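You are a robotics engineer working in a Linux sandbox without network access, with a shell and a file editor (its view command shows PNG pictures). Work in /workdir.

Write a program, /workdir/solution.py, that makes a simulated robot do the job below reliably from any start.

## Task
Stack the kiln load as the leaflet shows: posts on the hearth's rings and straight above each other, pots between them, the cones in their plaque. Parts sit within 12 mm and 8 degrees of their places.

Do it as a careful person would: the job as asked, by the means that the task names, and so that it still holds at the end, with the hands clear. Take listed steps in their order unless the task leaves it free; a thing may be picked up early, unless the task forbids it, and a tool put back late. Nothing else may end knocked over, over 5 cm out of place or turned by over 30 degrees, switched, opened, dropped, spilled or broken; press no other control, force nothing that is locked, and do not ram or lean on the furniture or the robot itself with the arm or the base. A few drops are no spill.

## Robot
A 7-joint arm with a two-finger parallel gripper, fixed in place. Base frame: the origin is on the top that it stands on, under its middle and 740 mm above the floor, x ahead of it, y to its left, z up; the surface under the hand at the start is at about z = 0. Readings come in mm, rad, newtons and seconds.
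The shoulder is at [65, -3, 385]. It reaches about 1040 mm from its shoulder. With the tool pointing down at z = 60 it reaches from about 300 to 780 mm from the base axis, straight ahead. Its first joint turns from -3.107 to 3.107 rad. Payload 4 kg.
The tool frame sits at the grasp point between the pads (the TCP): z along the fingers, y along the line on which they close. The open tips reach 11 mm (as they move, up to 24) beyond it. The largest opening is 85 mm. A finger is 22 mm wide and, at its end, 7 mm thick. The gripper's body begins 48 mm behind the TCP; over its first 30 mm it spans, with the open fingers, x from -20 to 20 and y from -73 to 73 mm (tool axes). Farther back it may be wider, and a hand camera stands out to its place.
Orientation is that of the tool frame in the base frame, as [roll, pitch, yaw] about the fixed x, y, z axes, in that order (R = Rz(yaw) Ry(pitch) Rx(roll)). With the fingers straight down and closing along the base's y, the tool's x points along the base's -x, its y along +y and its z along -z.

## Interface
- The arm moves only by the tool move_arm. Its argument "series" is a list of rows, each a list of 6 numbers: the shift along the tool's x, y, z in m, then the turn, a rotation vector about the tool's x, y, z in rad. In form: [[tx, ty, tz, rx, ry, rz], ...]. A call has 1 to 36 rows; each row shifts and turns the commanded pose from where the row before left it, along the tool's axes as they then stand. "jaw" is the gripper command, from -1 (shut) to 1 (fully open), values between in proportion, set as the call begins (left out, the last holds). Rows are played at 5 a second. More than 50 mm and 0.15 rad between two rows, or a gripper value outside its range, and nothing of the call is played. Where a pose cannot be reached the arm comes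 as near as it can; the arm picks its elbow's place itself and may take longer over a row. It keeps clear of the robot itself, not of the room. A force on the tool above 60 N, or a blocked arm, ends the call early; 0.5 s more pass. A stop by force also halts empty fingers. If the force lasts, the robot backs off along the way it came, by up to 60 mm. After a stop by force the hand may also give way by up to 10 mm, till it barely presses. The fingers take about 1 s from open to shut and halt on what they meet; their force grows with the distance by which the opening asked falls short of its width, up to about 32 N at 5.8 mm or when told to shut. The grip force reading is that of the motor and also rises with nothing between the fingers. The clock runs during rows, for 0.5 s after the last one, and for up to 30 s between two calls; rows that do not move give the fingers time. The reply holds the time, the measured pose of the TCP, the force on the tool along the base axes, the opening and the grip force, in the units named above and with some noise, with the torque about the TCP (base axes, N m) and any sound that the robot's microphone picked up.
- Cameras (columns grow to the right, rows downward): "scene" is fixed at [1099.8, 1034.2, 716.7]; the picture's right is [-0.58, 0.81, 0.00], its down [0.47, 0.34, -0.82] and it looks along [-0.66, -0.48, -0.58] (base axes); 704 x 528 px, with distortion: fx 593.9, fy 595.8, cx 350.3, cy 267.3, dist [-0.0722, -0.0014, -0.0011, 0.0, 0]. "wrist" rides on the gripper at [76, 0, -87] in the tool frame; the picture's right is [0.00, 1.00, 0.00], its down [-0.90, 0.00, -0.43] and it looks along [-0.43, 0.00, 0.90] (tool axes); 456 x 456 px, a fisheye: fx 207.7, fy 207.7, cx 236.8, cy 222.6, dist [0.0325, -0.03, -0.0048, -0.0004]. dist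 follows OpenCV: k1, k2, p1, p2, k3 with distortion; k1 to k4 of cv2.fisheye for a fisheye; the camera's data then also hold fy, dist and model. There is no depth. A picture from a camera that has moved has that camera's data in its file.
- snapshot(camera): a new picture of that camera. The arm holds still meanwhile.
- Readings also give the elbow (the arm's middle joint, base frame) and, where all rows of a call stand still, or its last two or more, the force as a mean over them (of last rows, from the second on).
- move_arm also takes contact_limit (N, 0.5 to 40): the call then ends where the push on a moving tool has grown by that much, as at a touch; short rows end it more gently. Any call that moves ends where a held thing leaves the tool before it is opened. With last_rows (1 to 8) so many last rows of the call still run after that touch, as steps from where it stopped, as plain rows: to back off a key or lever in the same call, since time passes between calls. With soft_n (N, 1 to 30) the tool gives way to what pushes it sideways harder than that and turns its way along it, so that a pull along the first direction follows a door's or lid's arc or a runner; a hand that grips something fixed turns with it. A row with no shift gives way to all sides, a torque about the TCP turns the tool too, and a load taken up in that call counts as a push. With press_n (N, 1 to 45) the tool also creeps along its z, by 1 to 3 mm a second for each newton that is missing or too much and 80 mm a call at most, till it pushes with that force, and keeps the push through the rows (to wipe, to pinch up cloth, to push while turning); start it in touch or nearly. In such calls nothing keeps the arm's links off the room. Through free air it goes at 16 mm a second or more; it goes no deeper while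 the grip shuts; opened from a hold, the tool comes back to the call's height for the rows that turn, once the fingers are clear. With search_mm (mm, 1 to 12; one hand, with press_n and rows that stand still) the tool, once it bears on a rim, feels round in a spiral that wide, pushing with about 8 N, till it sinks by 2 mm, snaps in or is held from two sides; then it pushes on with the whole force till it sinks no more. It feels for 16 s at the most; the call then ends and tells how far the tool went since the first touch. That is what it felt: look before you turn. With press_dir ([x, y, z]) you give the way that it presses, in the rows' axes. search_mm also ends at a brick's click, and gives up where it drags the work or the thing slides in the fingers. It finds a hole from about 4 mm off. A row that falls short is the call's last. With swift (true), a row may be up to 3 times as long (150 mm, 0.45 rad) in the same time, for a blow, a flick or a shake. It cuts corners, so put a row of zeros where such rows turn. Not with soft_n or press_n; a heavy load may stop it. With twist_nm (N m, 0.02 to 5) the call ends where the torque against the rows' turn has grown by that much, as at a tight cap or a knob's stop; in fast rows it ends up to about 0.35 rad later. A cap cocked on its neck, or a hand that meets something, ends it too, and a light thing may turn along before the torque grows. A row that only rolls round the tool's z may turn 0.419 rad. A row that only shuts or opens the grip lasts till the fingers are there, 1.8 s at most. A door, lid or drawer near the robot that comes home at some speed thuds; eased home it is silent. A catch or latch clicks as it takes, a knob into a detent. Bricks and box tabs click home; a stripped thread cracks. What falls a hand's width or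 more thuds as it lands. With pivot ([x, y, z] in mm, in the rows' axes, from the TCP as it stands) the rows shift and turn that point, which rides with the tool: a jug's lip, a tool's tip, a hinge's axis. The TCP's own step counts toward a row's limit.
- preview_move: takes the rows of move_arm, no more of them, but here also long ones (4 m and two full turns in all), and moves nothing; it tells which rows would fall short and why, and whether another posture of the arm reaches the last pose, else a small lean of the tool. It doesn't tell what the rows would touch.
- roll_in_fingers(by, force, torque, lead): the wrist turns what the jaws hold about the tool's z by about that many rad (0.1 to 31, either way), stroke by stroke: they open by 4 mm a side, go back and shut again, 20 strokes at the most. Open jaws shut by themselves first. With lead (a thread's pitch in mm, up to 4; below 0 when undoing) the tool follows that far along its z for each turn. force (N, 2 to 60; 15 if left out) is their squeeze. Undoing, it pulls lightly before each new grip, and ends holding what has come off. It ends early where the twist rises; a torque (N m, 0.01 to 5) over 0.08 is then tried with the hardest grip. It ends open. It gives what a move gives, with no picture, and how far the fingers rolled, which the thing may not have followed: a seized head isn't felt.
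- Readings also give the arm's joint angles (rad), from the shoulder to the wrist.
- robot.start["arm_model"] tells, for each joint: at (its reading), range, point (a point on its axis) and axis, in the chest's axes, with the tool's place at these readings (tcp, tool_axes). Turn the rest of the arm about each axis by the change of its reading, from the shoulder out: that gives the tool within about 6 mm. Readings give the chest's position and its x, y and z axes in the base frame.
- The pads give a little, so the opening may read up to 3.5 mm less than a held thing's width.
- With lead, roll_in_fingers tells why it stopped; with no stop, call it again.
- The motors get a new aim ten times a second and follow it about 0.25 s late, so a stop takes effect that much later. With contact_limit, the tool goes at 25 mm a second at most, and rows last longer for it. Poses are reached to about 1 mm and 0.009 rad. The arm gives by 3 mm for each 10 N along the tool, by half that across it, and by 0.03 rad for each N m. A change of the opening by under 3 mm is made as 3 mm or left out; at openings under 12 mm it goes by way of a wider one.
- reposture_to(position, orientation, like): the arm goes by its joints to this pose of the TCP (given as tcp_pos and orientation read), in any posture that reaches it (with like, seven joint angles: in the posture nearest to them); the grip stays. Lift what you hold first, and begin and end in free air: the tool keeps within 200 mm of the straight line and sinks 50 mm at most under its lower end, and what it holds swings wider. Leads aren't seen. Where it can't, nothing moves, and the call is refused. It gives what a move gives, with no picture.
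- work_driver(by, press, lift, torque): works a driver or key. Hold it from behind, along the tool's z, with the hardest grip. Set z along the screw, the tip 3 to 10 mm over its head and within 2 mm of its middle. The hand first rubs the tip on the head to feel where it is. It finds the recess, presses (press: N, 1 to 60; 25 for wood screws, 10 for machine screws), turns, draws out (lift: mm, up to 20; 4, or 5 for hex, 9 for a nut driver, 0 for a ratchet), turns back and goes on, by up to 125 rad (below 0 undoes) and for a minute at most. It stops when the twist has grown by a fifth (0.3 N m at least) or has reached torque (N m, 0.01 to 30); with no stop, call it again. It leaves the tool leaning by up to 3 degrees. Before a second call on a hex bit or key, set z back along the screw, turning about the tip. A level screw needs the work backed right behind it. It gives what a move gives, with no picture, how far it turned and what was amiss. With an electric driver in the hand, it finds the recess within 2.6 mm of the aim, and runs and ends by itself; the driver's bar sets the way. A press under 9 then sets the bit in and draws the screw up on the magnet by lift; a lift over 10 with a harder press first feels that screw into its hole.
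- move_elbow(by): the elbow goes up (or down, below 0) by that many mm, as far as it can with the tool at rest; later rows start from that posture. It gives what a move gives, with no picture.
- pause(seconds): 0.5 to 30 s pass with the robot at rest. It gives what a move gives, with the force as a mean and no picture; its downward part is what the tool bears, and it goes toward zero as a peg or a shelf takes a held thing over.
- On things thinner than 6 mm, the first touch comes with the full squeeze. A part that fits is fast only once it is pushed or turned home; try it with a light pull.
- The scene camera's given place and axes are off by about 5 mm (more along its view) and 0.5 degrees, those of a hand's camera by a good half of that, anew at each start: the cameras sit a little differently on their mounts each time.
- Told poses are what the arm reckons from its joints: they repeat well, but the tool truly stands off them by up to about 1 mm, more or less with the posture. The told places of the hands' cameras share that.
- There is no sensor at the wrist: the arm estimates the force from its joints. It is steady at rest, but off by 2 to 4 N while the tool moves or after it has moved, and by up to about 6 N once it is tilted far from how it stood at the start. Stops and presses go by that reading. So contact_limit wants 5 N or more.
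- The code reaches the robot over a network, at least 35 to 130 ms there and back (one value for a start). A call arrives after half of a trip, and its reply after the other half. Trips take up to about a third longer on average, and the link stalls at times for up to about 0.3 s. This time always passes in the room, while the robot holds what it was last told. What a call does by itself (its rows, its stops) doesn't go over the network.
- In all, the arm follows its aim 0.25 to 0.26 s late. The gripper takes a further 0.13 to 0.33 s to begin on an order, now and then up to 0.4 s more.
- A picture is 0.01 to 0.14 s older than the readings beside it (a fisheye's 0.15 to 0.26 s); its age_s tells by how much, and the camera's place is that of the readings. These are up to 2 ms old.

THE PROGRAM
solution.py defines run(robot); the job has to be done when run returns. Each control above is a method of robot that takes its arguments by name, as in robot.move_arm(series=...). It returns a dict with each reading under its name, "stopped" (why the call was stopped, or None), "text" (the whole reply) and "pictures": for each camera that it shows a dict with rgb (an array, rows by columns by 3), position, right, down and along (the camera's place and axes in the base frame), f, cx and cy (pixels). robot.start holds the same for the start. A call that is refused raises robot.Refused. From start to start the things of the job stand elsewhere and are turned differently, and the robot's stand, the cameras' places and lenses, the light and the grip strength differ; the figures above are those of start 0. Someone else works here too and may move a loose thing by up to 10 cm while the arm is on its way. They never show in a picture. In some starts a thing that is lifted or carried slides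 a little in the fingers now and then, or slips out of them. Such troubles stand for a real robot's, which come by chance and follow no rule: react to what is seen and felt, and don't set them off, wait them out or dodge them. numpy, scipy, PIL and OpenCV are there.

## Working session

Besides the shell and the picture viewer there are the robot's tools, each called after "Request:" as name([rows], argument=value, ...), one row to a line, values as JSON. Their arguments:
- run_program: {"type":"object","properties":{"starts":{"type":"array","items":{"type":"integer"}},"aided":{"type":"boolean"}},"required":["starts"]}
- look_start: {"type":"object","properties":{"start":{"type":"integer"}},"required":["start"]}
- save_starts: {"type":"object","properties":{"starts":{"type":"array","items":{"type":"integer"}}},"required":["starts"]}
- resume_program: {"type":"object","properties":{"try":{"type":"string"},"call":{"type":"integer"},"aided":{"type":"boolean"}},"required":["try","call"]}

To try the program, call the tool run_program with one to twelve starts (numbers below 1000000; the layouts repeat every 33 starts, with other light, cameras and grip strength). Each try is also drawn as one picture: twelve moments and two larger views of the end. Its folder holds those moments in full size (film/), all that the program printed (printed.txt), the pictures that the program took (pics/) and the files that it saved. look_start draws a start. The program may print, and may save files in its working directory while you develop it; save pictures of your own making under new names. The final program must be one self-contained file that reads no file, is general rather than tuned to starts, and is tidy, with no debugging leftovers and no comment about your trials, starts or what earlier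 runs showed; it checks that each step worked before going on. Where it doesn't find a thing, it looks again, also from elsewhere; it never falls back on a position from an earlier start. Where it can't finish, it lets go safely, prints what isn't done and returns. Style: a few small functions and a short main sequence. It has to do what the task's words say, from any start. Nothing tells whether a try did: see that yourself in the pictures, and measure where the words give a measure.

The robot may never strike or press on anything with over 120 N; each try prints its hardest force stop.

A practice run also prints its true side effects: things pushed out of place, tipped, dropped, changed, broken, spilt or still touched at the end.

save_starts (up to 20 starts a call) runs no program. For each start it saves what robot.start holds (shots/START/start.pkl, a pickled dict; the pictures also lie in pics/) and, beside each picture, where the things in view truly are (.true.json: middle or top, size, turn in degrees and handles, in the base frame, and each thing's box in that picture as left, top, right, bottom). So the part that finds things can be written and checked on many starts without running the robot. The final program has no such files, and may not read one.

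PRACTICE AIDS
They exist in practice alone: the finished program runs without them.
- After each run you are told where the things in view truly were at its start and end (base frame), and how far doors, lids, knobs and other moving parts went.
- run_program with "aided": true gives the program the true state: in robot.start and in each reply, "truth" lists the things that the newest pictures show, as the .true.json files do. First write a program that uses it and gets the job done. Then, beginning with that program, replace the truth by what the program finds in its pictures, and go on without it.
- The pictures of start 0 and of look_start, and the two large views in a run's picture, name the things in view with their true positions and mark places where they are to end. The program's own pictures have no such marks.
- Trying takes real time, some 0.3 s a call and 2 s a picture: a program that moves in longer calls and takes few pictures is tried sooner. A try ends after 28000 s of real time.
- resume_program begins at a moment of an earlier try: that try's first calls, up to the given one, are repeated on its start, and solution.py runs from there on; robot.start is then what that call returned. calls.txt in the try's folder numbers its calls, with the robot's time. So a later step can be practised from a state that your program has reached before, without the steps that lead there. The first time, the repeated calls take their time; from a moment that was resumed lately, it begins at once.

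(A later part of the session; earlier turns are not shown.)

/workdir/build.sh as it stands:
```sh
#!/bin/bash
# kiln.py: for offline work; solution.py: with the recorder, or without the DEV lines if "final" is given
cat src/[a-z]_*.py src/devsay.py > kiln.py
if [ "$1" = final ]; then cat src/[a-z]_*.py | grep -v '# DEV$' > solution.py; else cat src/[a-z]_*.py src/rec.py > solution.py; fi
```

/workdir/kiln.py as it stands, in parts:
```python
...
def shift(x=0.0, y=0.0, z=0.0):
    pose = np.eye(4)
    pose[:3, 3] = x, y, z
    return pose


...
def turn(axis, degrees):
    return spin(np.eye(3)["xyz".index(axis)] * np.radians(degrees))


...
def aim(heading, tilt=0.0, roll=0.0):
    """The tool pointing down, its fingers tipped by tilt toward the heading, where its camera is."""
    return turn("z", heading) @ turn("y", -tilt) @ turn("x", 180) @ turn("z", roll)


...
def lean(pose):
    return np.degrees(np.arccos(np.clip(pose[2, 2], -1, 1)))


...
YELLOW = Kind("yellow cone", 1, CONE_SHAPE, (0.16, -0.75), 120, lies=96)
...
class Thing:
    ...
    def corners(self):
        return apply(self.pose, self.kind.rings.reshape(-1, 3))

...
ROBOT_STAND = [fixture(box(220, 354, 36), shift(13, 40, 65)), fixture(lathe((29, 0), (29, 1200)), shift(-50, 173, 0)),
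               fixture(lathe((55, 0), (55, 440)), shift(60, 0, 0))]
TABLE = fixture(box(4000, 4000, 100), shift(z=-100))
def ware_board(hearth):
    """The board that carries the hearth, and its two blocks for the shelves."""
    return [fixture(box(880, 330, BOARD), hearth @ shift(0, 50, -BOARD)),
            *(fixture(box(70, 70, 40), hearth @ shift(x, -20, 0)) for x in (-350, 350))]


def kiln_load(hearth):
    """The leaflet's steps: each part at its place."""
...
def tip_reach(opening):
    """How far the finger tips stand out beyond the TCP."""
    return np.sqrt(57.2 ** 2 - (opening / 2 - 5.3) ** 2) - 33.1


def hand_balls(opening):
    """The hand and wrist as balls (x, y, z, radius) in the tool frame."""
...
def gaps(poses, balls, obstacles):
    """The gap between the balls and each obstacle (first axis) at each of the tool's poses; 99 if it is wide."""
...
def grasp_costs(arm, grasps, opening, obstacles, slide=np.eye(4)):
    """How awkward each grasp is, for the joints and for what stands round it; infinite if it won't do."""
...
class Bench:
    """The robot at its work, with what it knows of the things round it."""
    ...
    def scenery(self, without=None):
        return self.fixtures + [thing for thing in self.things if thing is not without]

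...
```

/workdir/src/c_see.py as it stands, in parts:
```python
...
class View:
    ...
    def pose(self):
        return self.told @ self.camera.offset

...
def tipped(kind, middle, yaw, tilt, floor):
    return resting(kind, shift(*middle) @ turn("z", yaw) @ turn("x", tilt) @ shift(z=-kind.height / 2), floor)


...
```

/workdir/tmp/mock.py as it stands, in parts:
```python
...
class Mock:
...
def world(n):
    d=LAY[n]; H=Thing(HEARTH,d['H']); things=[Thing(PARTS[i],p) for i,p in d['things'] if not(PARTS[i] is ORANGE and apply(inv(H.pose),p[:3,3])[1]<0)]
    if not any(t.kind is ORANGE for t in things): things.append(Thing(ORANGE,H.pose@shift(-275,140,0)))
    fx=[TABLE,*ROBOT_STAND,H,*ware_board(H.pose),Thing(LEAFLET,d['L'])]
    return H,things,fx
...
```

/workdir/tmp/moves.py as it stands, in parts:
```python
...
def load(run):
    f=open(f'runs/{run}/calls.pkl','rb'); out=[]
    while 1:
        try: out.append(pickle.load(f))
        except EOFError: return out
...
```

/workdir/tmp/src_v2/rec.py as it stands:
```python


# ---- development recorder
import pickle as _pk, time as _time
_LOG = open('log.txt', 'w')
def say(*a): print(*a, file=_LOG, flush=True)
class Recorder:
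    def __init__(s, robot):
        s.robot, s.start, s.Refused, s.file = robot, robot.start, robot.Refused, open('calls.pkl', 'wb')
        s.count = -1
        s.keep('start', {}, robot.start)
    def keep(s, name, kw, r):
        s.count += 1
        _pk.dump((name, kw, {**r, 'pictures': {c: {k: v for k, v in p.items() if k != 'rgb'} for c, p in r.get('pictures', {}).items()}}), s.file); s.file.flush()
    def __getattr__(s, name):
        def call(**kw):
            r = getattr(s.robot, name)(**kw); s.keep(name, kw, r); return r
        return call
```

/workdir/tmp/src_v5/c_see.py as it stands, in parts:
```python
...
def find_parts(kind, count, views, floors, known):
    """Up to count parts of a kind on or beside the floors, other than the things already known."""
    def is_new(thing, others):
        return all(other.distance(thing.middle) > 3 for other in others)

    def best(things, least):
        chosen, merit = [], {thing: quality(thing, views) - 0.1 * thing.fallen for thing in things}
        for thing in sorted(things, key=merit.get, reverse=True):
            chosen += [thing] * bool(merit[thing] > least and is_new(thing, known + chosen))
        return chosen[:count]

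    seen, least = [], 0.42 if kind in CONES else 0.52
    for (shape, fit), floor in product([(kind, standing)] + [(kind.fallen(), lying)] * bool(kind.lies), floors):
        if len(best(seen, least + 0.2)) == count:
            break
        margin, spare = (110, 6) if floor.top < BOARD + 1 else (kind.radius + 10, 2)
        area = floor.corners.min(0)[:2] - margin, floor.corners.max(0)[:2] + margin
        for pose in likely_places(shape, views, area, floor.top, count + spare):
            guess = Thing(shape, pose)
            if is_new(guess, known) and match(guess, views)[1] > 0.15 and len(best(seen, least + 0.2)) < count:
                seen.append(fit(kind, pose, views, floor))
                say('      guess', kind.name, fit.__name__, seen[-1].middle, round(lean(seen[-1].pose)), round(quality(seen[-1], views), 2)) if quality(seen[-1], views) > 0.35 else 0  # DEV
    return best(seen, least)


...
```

```bash
cd /workdir; cat src/f_job.py
```

```text
# ---------------------------------------------------------------- keeping track

OVERHEAD = (0, -20, 90, 0)      # the hand's x, y, heading and tilt, from the hearth
LOOKOUTS = [[(-230, 0, 100, 0), (-60, 150, 10, 0), OVERHEAD, (210, 10, 45, 15)],
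            [(-300, 100, 60, 0), (-150, -40, 150, 0), (60, 120, 45, 15), (260, -80, 0, 15)]]
CLEAR_FIT = 0.7                 # a fit that is good enough to show that a part has shifted
CAMERA_FREEDOM = np.array([3, 3, 3, 0.006, 0.006, 0.006])


def fills(thing, place):
    """Whether the thing sits well at the place."""
    offset, repeat = inv(place.pose) @ thing.pose, thing.kind.repeat
    twist = np.radians((bearing(offset[:3, 0]) + repeat / 2) % repeat - repeat / 2) if repeat else 0
    return thing.kind is place.kind and thing.upright and max(norm(offset[:3, 3]), abs(twist) * thing.kind.radius) < 6


def refit(thing, views, trust=0.0):
    """Brings a thing's pose up to date if the fit is better than trust. False if the views show it not to be about there."""
    kind, views = thing.kind, [view for view in views if unit(view.pose[:3, 3] - thing.middle)[2] > 0.35]
    if match(thing, views)[2] < 0.5:
        return True
    free = freedom(kind) if thing.upright else freedom(kind, rise=2, tilt=0.1)
    guesses = [thing.pose @ turn("z", yaw) for yaw in ((0, -20, 20) if kind in CONES else (0,))]
    seen = best_fit(kind, guesses, views, free)
    if quality(seen, views) < CLEAR_FIT:
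        beside = best_fit(kind, [step @ pose for step in ring_of_shifts(9) for pose in guesses], views, free)
        seen = beside if quality(beside, views) > max(quality(seen, views) + 0.15, 0.6) else seen
    say('   refit', thing.kind.name, (seen.pose - thing.pose)[:3, 3], round(np.degrees(norm(rotvec(inv(thing.pose) @ seen.pose))), 1), np.array(match(seen, views)), seen.pose[:3, 3])  # DEV
    least = 0.3 if kind in CONES else 0.45
    if quality(seen, views) > max(least, trust):
        thing.pose = seen.pose
    return quality(seen, views) > least


class Bench:
    """The robot at its work, with what it knows of the things round it."""

    def __init__(self, robot):
        self.robot, self.arm, self.camera = robot, Arm(robot), Camera()
        self.fixtures, self.things, self.load = [TABLE, *ROBOT_STAND], [], []
        self.hearth = self.board = self.blocks = None

    def scenery(self, without=None):
        return self.fixtures + [thing for thing in self.things if thing is not without]

    def undone(self):
        return [place for place in self.load if not any(fills(thing, place) for thing in self.things)]

    def loose(self):
        return [thing for thing in self.things if not any(fills(thing, place) for place in self.load)]

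    def look(self):
        picture = self.robot.snapshot(camera="wrist")["pictures"]["wrist"]
        say('   picture', self.robot.count, 't', self.arm.reading['clock'])  # DEV
        return View(picture, self.camera, self.arm.measured, self.arm.width)

    def travel(self, goal, opening=0, carried=None):
        """Goes over everything to above the goal, with the carried thing or with room to open the fingers."""
        arm = self.arm
        balls = (load_balls(arm.width, carried.kind, inv(carried.pose) @ arm.pose) if carried
                 else load_balls(max(arm.width, opening)))
        way = route(arm, arm.joints[4], arm.pose, goal, balls, self.scenery(carried))
        if way is None:
            raise Trouble("no free way")
        raised, (first, *postures) = way
        if apart(raised, arm.pose) > 1:
            arm.go(raised)
        for posture in [first] * int(np.abs(first - arm.joints).max() > 0.4) + postures:
            arm.swing(posture)

    def survey(self, lookouts):
        views = []
        for x, y, heading, tilt in lookouts:
            with suppress(Trouble):
                self.travel(self.hearth.pose @ shift(x, y, 260) @ aim(heading, tilt), opening=85)
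                self.arm.go(self.arm.pose, opening=85)
                views.append(self.look())
        return views

    def locate_hearth(self, scene, view):
        """By the scene camera's picture; else by a new one, or by the wrist camera from one side to the other."""
        hearth = find_hearth([scene]) or find_hearth([View(self.robot.snapshot(camera="scene")["pictures"]["scene"], Camera())])
        views = [view]
        for heading in () if hearth else (75, 45, 15):
            self.travel(turn("z", heading) @ shift(500, 0, 380) @ aim(0))
            self.arm.go(self.arm.pose)
            views.append(self.look())
        self.hearth = hearth or find_hearth(views)
        if self.hearth is None:
            raise Trouble("the hearth was not found")

    def get_bearings(self):
        """Finds the hearth and the leaflet, learns how the wrist camera sits, and finds the parts."""
        scene = View(self.robot.start["pictures"]["scene"], Camera())
        views = [View(self.robot.start["pictures"]["wrist"], self.camera, self.arm.measured, self.arm.width)]
        self.arm.get_ready()
        self.locate_hearth(scene, views[0])
        self.fixtures.append(fixture(box(800, 250, 265), self.hearth.pose @ shift(0, -350, -BOARD)))    # for the leaflet
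        views += self.survey(LOOKOUTS[0])
        adjust([self.hearth], views, freedom(HEARTH), camera_freedom=CAMERA_FREEDOM, reaches=(12, 10, 8, 6, 4, 3, 2, 2))
        self.furnish(views, scene)
        self.take_stock(views)
        adjust([self.hearth, *(thing for thing in self.things if thing.upright)], views, freedom(HEARTH),
               camera_freedom=CAMERA_FREEDOM, reaches=(3, 2, 2, 1.5, 1.5))
        self.furnish(views, scene)
        say('hearth', self.hearth.pose[:3, 3], bearing(self.hearth.pose[:3, 0]), 'camera', self.camera.offset[:3, 3], rotvec(self.camera.offset) * 1000, self.camera.cast)  # DEV
        self.account_for_all(views)

    def furnish(self, views, scene):
        """Sets out what goes with the hearth, and takes the light's colour from the board."""
        self.board, *self.blocks = ware_board(self.hearth.pose)
        self.fixtures = [TABLE, *ROBOT_STAND, self.hearth, self.board, *self.blocks, find_leaflet(views + [scene], self.hearth)]
        self.load = kiln_load(self.hearth.pose)
        points = apply(self.board.pose, list(product(range(-420, 421, 20), range(-150, 151, 20), [BOARD])))
        tints = [sample(view.tints, view.project(points))[view.shows(view.project(points))] for view in views]
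        self.camera.cast = np.median(np.vstack(tints), axis=0) - BOARD_TINT

    def showing(self, thing, views):
        """The views in which nothing stands before the thing."""
        top = apply(thing.pose, (0, 0, 0.8 * thing.kind.height))
        return [view for view in views if not any(other.distance(np.linspace(top, view.pose[:3, 3], 60)).min() < 3
                                                  for other in self.scenery(thing))]

    def top_of(self, base):
        """The base, or the highest shelf over it."""
        shelves = [thing for thing in self.things if thing.kind is SHELF and base.under(thing.middle)]
        return max([base, *shelves], key=lambda thing: thing.top)

    def floors(self, kind):
        """What a loose part of the kind may be on. Posts and sockets count as a small floor for the part due there."""
        raised = self.blocks if kind is SHELF else [self.top_of(base) for base in (self.hearth, *self.blocks)]
        due = [place for place in self.undone()[:1] if place.kind is kind and kind in (SHELF, *CONES)]
        return [self.board, *raised, *(fixture(box(50, 50, 1), place.pose @ shift(z=-1)) for place in due)]

    def take_stock(self, views):
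        """Checks the parts that are built in, and finds the others anew."""
        loose = self.loose()
        self.things = [thing for thing in self.things
                       if thing not in loose and refit(thing, self.showing(thing, views), CLEAR_FIT)]
        for kind in PARTS:
            missing = kind.count - sum(thing.kind is kind for thing in self.things)
            for thing in find_parts(kind, missing, views, self.floors(kind), self.scenery()) if missing else []:
                say('   found', kind.name, thing.middle, round(lean(thing.pose)), round(quality(thing, views), 2))  # DEV
                self.things.append(thing)

    def account_for_all(self, views=None):
        """Takes stock, and again from elsewhere if a part is missing."""
        views = views or self.survey(LOOKOUTS[0])
        self.take_stock(views)
        if len(self.things) < len(self.load):
            with suppress(Trouble):
                self.arm.get_ready()
            self.take_stock(views + self.survey(LOOKOUTS[1]))

    def check(self, view):
        """Makes sure that the parts nearby which the view shows are still where they were."""
        for thing in self.things:
            if norm(thing.middle - view.pose[:3, 3]) < 300 and self.showing(thing, [view]):
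                edges, _, shown = match(thing, [view])
                if shown > 0.8 and edges < 0.25 and not refit(thing, [view], CLEAR_FIT):
                    raise Trouble(f"a {thing.kind.name} has moved")


# ---------------------------------------------------------------- choosing what to do

def spots_aside(bench, thing):
    """Free places for a part: upright on the board or on a block; for a fallen one also lying, its top toward the robot."""
    kind, points = thing.kind, apply(bench.board.pose, list(product(range(-400, 401, 40), range(-120, 121, 40), [BOARD + 20])))
    room = np.min([other.distance(points) for other in bench.scenery() if other.top > BOARD + 1], axis=0) - kind.radius
    costs = norm(points - thing.middle, axis=1) + 2 * np.maximum(norm(points, axis=1) - 650, 0) - 4 * np.minimum(room, 60)
    on_board = []
    for _ in range(5):
        best = points[np.argmin(costs + 1000 * (room < 20))]
        on_board.append(shift(*best[:2], BOARD))
        costs[norm(points - best, axis=1) < 110] = np.inf
    on_blocks = [block.pose @ turn("z", yaw) @ shift(0, 15, bench.top_of(block).top - BOARD)
                 for block, yaw in product(bench.blocks, range(0, 360, 90))
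                 if all(other.kind is SHELF or not block.under(other.middle) for other in bench.things)]
    lying = [tipped(kind, spot[:3, 3], bearing(spot[:3, 3]) - 90, lean(thing.pose), bench.board) for spot in on_board]
    return [Thing(kind, pose) for pose in on_board + on_blocks + lying * int(thing.fallen)]


def choose_move(bench, skip):
    """The leaflet's next step if it can be done; else a part is stood up or put aside to make way for it."""
    place, loose = bench.undone()[0], bench.loose()
    if place.kind in CONES:
        sockets = apply(next(thing for thing in bench.things if thing.kind is PLAQUE).pose, SOCKETS)[:, :2]
        place.pose[:2, 3] = min(sockets, key=lambda socket: norm(socket - place.pose[:2, 3]))
    strays = [thing for thing in loose if bench.hearth.under(thing.middle)]
    wanted = strays or [thing for thing in loose if thing.kind is place.kind]
    if place.kind is SHELF:
        wanted = sorted(wanted, key=lambda shelf: norm(shelf.middle))[-1:]
    ready = [thing for thing in wanted if thing.kind is place.kind and not thing.fallen]
    say('STEP', place.kind.name, place.pose[:3, 3], len(strays), len(wanted), len(ready))  # DEV
    move = plan_move(bench.arm, ready, place, bench.scenery(), skip)
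    neighbours = [other for thing in wanted for other in (bench.things if strays else loose)
                  if other.distance(thing.corners).min() < 50 and other.top > thing.corners[:, 2].min() + 5]
    aside = (plan_move(bench.arm, [thing], spot, bench.scenery(), skip) for thing in dict.fromkeys(wanted + neighbours)
             if thing.kind is not SHELF for spot in spots_aside(bench, thing))
    move = move or next(filter(None, aside), None)
    if move is None:
        raise Trouble(f"no {place.kind.name} was found that can be brought to its place")
    return move


# ---------------------------------------------------------------- the job

def take_aim(bench, move, poses):
    """Looks at the part from the poses and shifts the grasp to suit. False if the hand has no room there."""
    thing, expected, views = move.thing, move.thing.pose, []
    for pose in poses:
        bench.arm.go(pose, step=20, opening=move.hold.opening)
        views.append(bench.look())
    if not refit(thing, views):
        raise Trouble(f"the {thing.kind.name} is not where it was")
    bench.check(views[-1])
    move.grasp = thing.pose @ inv(expected) @ move.grasp
    ways = np.array([move.grasp, *way_out(move.grasp)])
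    return gaps(ways, hand_balls(move.hold.opening), bench.scenery(thing)).min() > 0


def pick_up(bench, move):
    """Closes in on the part, grips it and lifts it off. False if the move has to be planned anew."""
    arm, thing, hold, hover = bench.arm, move.thing, move.hold, way_out(move.grasp)[-1]
    bench.travel(hover, opening=hold.opening)
    lookouts = [hover] if thing.upright else [shift(z=18) @ hover @ shift(y=side) for side in (-35, 35)]
    if not take_aim(bench, move, lookouts):
        return False
    arm.go(way_out(move.grasp)[-1])
    if not take_aim(bench, move, way_out(move.grasp)[:1]):
        return False
    arm.go(way_out(move.grasp)[0], move.grasp, step=5, contact_limit=10)
    if hold.squeeze:
        arm.feel_down(shift(z=-5) @ move.grasp)
    arm.play([], opening=hold.squeeze)
    say('   grip', arm.width, arm.reading['grip_force'], arm.reading['ft_force'], (inv(move.grasp) @ arm.measured)[:3, 3])  # DEV
    if thing.kind is not SHELF and abs(arm.width - hold.width) > 4:
        arm.go(opening=hold.opening)
        raise Trouble(f"the fingers missed the {thing.kind.name}")
    arm.go(*lift_off(thing, move.grasp), step=15)
    thing.pose = arm.pose @ inv(hold.carrying)
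    say('   lifted', arm.width, arm.reading['mean force'])  # DEV
    DROP(bench, move, 'lifted')  # DEV
    return True


def lower(arm, kind, release):
    """Lowers the held part till it stands. A cone is tried here and there till it goes deeper than its socket's rim."""
    arm.go(shift(z=ABOVE) @ release)
    goals, rim = [release], 6.5
    if kind in CONES and release[2, 3] > CARRY_LEVEL:
        goals += [step @ release for step in (*ring_of_shifts(1.3), np.eye(4), *ring_of_shifts(2.6))]
    for goal in goals:
        if goal is not release:
            arm.go(shift(z=9) @ arm.pose, shift(z=arm.pose[2, 3] + 9 - goal[2, 3]) @ goal)
        touched = arm.feel_down(shift(z=-6 if kind is SHELF else -12) @ goal)
        height = (arm.measured - release)[2, 3]
        rim = max(rim, height)
        say('   touch', (arm.measured - release)[:3, 3], arm.reading['ft_force'], touched, arm.width)  # DEV
        if kind is SHELF and arm.holding and height < 6:
            return arm.go(release)
        if touched and arm.holding and (len(goals) == 1 or height < rim - 3.5):
            return None
    raise Trouble(f"the {kind.name} did not come to stand")


def check_grip(arm, move):
    if abs(arm.width - move.hold.width) > 4:
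        raise Trouble(f"the {move.thing.kind.name} is not held as it should be")


def set_down(bench, move):
    """Carries the part to its place, lets go once it stands there, and looks at it."""
    arm, thing = bench.arm, move.thing
    check_grip(arm, move)
    bench.travel(shift(z=ABOVE) @ move.release, carried=thing)
    DROP(bench, move, 'carried')  # DEV
    check_grip(arm, move)
    lower(arm, thing.kind, move.release)
    arm.go(opening=move.hold.release)
    thing.pose = move.goal
    near, hover = way_out(arm.pose)
    arm.go(near, near, hover, step=20)
    for view in bench.survey([OVERHEAD]) if thing.kind is SHELF else [bench.look()]:
        if not refit(thing, [view], CLEAR_FIT * (thing.kind in CONES)):
            raise Trouble(f"the {thing.kind.name} is not where it was put")
        bench.check(view)


def let_go(bench, move):
    """Puts back what the fingers still hold, and backs off."""
    arm = bench.arm
    if arm.holding:
        move.thing.pose = arm.pose @ inv(move.hold.carrying)
        with suppress(Trouble):
            bench.travel(lift_off(move.thing, move.grasp)[-1], carried=move.thing)
    if arm.holding:
        arm.feel_down(shift(z=-arm.pose[2, 3]) @ arm.pose)
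        arm.play([], opening=move.hold.opening)
    arm.play(through([arm.pose, *way_out(arm.pose)], 20))


def build(bench):
    """Does move after move; after trouble it takes stock, and gives up if that keeps happening."""
    troubles = 0
    for _ in range(2 * len(bench.load)):
        move = None
        try:
            move = choose_move(bench, skip=5 * max(troubles - 1, 0))
            say('   from', move.thing.kind.name, move.thing.pose[:3, 3], 'to', move.goal[:3, 3], 'tilt', round(180 - lean(move.grasp)), round(180 - lean(move.release)), 'width', move.hold.width)  # DEV
            if pick_up(bench, move):
                set_down(bench, move)
                troubles = 0
            if not bench.undone():
                bench.take_stock(bench.survey(LOOKOUTS[0][1::-1]))
        except Trouble as trouble:
            troubles += 1
            print(f"Looking again: {trouble}.")
            say('TROUBLE', trouble, bench.robot.count)  # DEV
            if move:
                let_go(bench, move)
            bench.account_for_all()
        if troubles > 4 or not bench.undone():
            return


def run(robot):
    robot = Recorder(robot); np.set_printoptions(precision=2, suppress=True, linewidth=200)  # DEV
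    bench = Bench(robot)
    try:
        bench.get_bearings()
        build(bench)
    except Trouble as trouble:
        print(f"Not begun: {trouble}.")
    else:
        missing = ", ".join(place.kind.name for place in bench.undone())
        print(f"Not in place: {missing}." if missing else "The kiln load is stacked.")
```

```bash
cd /workdir; cat tmp/lyingcone.py; cat src/rec.py | sed -n 18,45p
```

```text
import sys; sys.path.insert(0,'tmp')
from mock import *
rng=np.random.default_rng(int(sys.argv[1])); kiln.say=lambda *a:0
for trial in range(int(sys.argv[2])):
    n=int(rng.choice(ALL)); H,things,fx=world(n); b=Bench(Mock(n)); b.hearth=H; b.board,*b.blocks=ware_board(H.pose); b.fixtures=[TABLE,*ROBOT_STAND,H,b.board,*b.blocks,fx[-1]]; b.load=kiln_load(H.pose)
    k=int(rng.integers(3)); cones=[next(t for t in things if t.kind is c) for c in CONES]
    b.things=[Thing(p.kind,p.pose) for p in b.load[:17+k]]+cones[k+1:]
    while 1:
        m=cones[k].middle+[*rng.uniform(-35,35,2),0]; t=tipped(CONES[k],m,rng.uniform(0,360),96,b.board); t=Thing(CONES[k],t)
        if all(o.distance(t.corners).min()>1 for o in b.things+b.blocks): break
    b.things.append(t); goto(b.arm,H.pose@shift(210,10,260)@aim(45,15),load_balls(85),b.scenery()); t0=time.time(); out=[]
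    for step in range(4):
        try: m=choose_move(b,0)
        except Trouble: out.append('FAIL'); break
        out.append(f"{m.thing.kind.name[:3]}->{apply(inv(H.pose),m.goal[:3,3]).round().astype(int).tolist()} L{lean(m.goal):.0f} t{180-lean(m.grasp):.0f}/{180-lean(m.release):.0f}"); m.thing.pose=m.goal
        if fills(t,b.load[17+k]): break
    print(n,k,f'{time.time()-t0:.0f}s',*out,flush=True)
        return call

KEYS = {0: 1099.8, 2: 771.2, 3: 475.3, 4: 651.5, 5: 905.9, 6: 828.0, 7: 463.7, 8: 329.6, 9: 666.7, 10: 394.0, 11: 486.2, 12: 559.9, 13: 440.2, 14: 93.0, 15: 823.4, 16: 322.5, 17: 475.7, 18: 747.1, 19: 708.4, 20: 108.9, 21: 422.6, 22: 267.7, 23: 779.5, 24: 408.5, 25: 1069.0, 26: 545.3, 27: 95.4, 28: 263.3, 29: 551.8, 30: 436.1, 31: -80.3, 32: 587.8, 34: 479.2}
SCHEDULE = {
 0: {('tall post','lifted',1): dict(tilt=40), ('vase','lifted',1): dict(tilt=50)},
 9: {('cup','lifted',1): dict(tilt=65), ('short post','lifted',1): dict(tilt=55)},
 11: {('tall post','carried',2): dict(down=15, tilt=40), ('dish','lifted',1): dict(tilt=65)},
 5: {('cup','carried',2): dict(by=(22, 10, 0)), ('short post','carried',3): dict(down=15, tilt=55)},
 7: {('shelf','carried',1): dict(off=(8, 6, 0)), ('shelf','carried',3): dict(off=(-7, -7, 0)), ('vase','carried',2): dict(down=15, tilt=50)},
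 3: {('yellow cone','lifted',1): dict(tilt=30), ('plaque','carried',1): dict(down=30, tilt=15, by=(10, -15, 0))},
}
_seen = {}
def DROP(bench, move, when):
    n = {v: k for k, v in KEYS.items()}.get(round(float(bench.robot.start['pictures']['scene']['position'][0]), 1))
    key = move.thing.kind.name, when
    _seen[key] = _seen.get(key, 0) + 1
    how = SCHEDULE.get(n, {}).get((*key, _seen[key]))
    if not how: return
    arm = bench.arm; say('DROP', n, key, how)
    if 'off' in how: move.release = shift(*how['off']) @ move.release; return
    if 'down' in how: arm.go(shift(z=how['down']) @ move.release)
    arm.go(shift(*how.get('by', (0, 0, 0))) @ arm.pose)
    arm.go(arm.pose @ turn('y', how.get('tilt', 0)), step=20)
    arm.go(opening=move.hold.opening); arm.go(shift(z=60) @ arm.pose); arm.go(opening=0)
_run = run
def run(robot):
    try: _run(robot)
    except Exception:
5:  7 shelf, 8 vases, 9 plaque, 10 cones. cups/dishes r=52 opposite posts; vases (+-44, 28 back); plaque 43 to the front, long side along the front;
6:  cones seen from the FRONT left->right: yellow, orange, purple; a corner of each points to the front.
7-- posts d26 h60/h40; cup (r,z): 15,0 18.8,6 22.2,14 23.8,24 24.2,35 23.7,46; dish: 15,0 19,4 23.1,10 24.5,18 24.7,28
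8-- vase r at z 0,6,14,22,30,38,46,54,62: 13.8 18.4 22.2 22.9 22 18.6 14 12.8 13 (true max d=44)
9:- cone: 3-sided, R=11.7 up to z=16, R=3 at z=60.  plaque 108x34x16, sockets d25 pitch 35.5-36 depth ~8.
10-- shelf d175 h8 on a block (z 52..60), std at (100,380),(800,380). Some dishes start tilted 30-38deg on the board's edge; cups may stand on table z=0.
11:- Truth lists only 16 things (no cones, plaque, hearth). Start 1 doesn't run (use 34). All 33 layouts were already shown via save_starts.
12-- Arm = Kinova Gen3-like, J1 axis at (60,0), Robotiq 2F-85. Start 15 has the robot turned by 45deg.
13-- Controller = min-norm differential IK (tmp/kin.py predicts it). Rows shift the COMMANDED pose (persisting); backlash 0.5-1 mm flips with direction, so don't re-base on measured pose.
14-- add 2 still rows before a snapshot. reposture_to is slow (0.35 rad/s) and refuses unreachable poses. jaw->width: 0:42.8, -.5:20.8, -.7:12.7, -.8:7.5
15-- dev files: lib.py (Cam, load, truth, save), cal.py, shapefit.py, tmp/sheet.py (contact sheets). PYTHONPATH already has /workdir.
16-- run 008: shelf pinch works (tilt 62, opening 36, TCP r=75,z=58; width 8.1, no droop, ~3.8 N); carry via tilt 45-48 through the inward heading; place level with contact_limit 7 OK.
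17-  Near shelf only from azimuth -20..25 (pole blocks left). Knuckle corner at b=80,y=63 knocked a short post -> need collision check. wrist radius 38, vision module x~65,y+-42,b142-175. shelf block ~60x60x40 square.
--
```

```bash
cd /workdir; ./build.sh; cat > tmp/lc2.py <<'EOF'
import sys; sys.path.insert(0,'tmp')
from mock import *
rng=np.random.default_rng(int(sys.argv[1])); kiln.say=lambda *a:0
n=0; H,things,fx=world(n); b=Bench(Mock(n)); b.hearth=H; b.board,*b.blocks=ware_board(H.pose); b.fixtures=[TABLE,*ROBOT_STAND,H,b.board,*b.blocks,fx[-1]]; b.load=kiln_load(H.pose)
b.things=[Thing(p.kind,p.pose) for p in b.load[:17]]
t=Thing(YELLOW,tipped(YELLOW,np.array([650,500,30]),20,96,b.board))
print('lying corners z', np.round(t.corners[:,2]-12,1))
turns=np.array([turn('z',y) for y in range(0,360,15)])
for tilt in (88,80,70,60):
  for h in (12,15,18):
    for roll in (0,180):
        tool=shift(0,-3.5,h)@aim(-90,tilt,roll)@shift(z=-tip_reach(18))
        g=t.pose@tool
        gc=grasp_costs(b.arm,g[None],36,b.scenery())
        res=[]
        for name,pl in [('socket',b.load[17].pose)]+[('block',bl.pose@shift(0,0,40)) for bl in b.blocks]:
            rel=pl@turns@tool
            c=grasp_costs(b.arm,rel,30,b.scenery())
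            room=gaps(rel,hand_balls(30),b.scenery()).min(0)
            res.append(f'{name} ok={np.isfinite(c).sum()} room={room.max():.1f}')
        print(tilt,h,roll,'grasp',gc.round(),'graspgap',gaps(g[None],hand_balls(36),b.scenery()).min().round(1),'tilt',round(180-lean(g)),res)
EOF
OMP_NUM_THREADS=1 python tmp/lc2.py 0
```

```text
lying corners z [19.4  1.9  1.9 17.7  0.3  0.3  4.5  0.   0. ]
88 12 0 grasp [inf] graspgap 3.0 tilt 8 ['socket ok=0 room=-2.2', 'block ok=0 room=-1.6', 'block ok=0 room=-1.6']
88 12 180 grasp [inf] graspgap 3.0 tilt 8 ['socket ok=0 room=-2.2', 'block ok=0 room=-34.7', 'block ok=0 room=-34.7']
88 15 0 grasp [inf] graspgap 2.7 tilt 8 ['socket ok=0 room=-1.5', 'block ok=0 room=1.0', 'block ok=0 room=1.0']
88 15 180 grasp [inf] graspgap 2.7 tilt 8 ['socket ok=0 room=-1.5', 'block ok=0 room=-31.7', 'block ok=0 room=-31.7']
88 18 0 grasp [inf] graspgap 2.4 tilt 8 ['socket ok=0 room=1.2', 'block ok=0 room=2.8', 'block ok=0 room=2.8']
88 18 180 grasp [inf] graspgap 2.4 tilt 8 ['socket ok=0 room=1.2', 'block ok=0 room=-28.7', 'block ok=0 room=-28.7']
80 12 0 grasp [inf] graspgap 1.9 tilt 16 ['socket ok=0 room=-2.2', 'block ok=0 room=1.6', 'block ok=0 room=1.6']
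80 12 180 grasp [inf] graspgap 1.9 tilt 16 ['socket ok=0 room=-2.2', 'block ok=0 room=-16.4', 'block ok=0 room=-16.4']
80 15 0 grasp [inf] graspgap 1.6 tilt 16 ['socket ok=0 room=-0.9', 'block ok=0 room=4.6', 'block ok=1 room=4.6']
80 15 180 grasp [inf] graspgap 1.6 tilt 16 ['socket ok=0 room=-0.9', 'block ok=0 room=-13.4', 'block ok=0 room=-13.4']
80 18 0 grasp [inf] graspgap 1.3 tilt 16 ['socket ok=0 room=1.9', 'block ok=0 room=7.6', 'block ok=1 room=7.6']
80 18 180 grasp [inf] graspgap 1.3 tilt 16 ['socket ok=0 room=1.9', 'block ok=0 room=-10.4', 'block ok=0 room=-10.4']
70 12 0 grasp [inf] graspgap 0.4 tilt 26 ['socket ok=0 room=-2.1', 'block ok=0 room=2.7', 'block ok=1 room=2.7']
70 12 180 grasp [inf] graspgap 0.4 tilt 26 ['socket ok=0 room=-2.1', 'block ok=0 room=2.7', 'block ok=0 room=2.7']
70 15 0 grasp [inf] graspgap 0.0 tilt 26 ['socket ok=0 room=0.0', 'block ok=0 room=5.7', 'block ok=1 room=5.7']
70 15 180 grasp [inf] graspgap 0.0 tilt 26 ['socket ok=0 room=0.0', 'block ok=0 room=5.7', 'block ok=0 room=5.7']
70 18 0 grasp [inf] graspgap -0.3 tilt 26 ['socket ok=3 room=2.9', 'block ok=0 room=8.7', 'block ok=1 room=8.7']
70 18 180 grasp [inf] graspgap -0.3 tilt 26 ['socket ok=3 room=2.9', 'block ok=1 room=8.7', 'block ok=0 room=8.7']
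60 12 0 grasp [inf] graspgap -1.2 tilt 36 ['socket ok=0 room=-1.5', 'block ok=3 room=3.9', 'block ok=4 room=3.9']
60 12 180 grasp [inf] graspgap -1.2 tilt 36 ['socket ok=0 room=-1.5', 'block ok=8 room=3.9', 'block ok=3 room=3.9']
60 15 0 grasp [inf] graspgap -1.5 tilt 36 ['socket ok=3 room=1.1', 'block ok=3 room=6.9', 'block ok=4 room=6.9']
60 15 180 grasp [inf] graspgap -1.5 tilt 36 ['socket ok=3 room=1.1', 'block ok=8 room=6.9', 'block ok=3 room=6.9']
60 18 0 grasp [inf] graspgap -1.8 tilt 36 ['socket ok=3 room=4.1', 'block ok=3 room=9.9', 'block ok=5 room=9.9']
60 18 180 grasp [inf] graspgap -1.8 tilt 36 ['socket ok=3 room=4.1', 'block ok=8 room=9.9', 'block ok=4 room=9.9']
```

```bash
cd /workdir; cp -r src tmp/src_lyingcone; cp src/rec.py tmp/rec_drops2.py
for f in b_parts c_see d_arm e_plan f_job; do cp tmp/src_v5/$f.py src/$f.py; done
sed -i 's/margin, spare = (110, 6) if/margin, spare = (110, 12) if/' src/c_see.py; cp tmp/rec_plain.py src/rec.py; ./build.sh; grep -n "spare = " solution.py; python -c "import ast;ast.parse(open('solution.py').read())"; cp -r src tmp/src_v6
cat tmp/stats.py; python -c "print([(n,n%33) for n in range(2000,2012)])"
```

```text
479:        margin, spare = (110, 12) if floor.top < BOARD + 1 else (kind.radius + 10, 2)
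import re,sys,glob,collections,numpy as np
np.set_printoptions(precision=2,suppress=True,linewidth=200)
Q=collections.defaultdict(list); T=collections.defaultdict(list); G=collections.defaultdict(list)
q=lambda m: m[0]*min(1,m[1]/.4)*min(1,m[2]/.5)
for f in sorted(sum((glob.glob(f'runs/{p}*/log.txt') for p in sys.argv[1:]),[])):
    phase=None; kind=None; n=0
    for l in open(f):
        a=[np.array(x.replace(',',' ').split(),float) for x in re.findall(r'\[([^\]]*)\]',l)] if l.startswith(('   refit','   in hand','   touch')) else 0
        if l.startswith('   from'): kind=l[8:l.index(' [')]; phase=iter(['hover','near']); cur=None
        if l.startswith('   picture') and phase and not last.startswith('   picture'): cur=next(phase,None)
        if l.startswith('   refit '+str(kind)) and phase and cur:
            Q[kind,cur].append((q(a[1]),np.linalg.norm(a[0]),f[5:-8])); cur=None
        if l.startswith('   touch'): T[kind].append((a[0][2],f[5:-8])); phase=iter(['placed'])
        if l.startswith('   grip'): G[kind].append(float(l.split()[1]))
        if l.startswith(('TROUBLE','Traceback')): print(f[5:-8],l.strip()[:110]); phase=None
        last=l
for k in sorted(Q):
    s=sorted(Q[k]); d=sorted(Q[k],key=lambda x:-x[1]); print(*k,len(s),'q',np.array([x[0] for x in s[:2]]),s[0][2][9:],round(s[len(s)//2][0],2),'shift',np.array([x[1] for x in d[:3]]).round(1),d[0][2][9:],round(d[len(d)//2][1],1))
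for k in sorted(T): s=sorted(T[k]); print(k,len(s),'touch',np.array([x[0] for x in s])[[0,len(s)//2,-3,-2,-1]],s[-1][1],'grip',np.percentile(G[k],[0,5,50,100]))
[(2000, 20), (2001, 21), (2002, 22), (2003, 23), (2004, 24), (2005, 25), (2006, 26), (2007, 27), (2008, 28), (2009, 29), (2010, 30), (2011, 31)]
```

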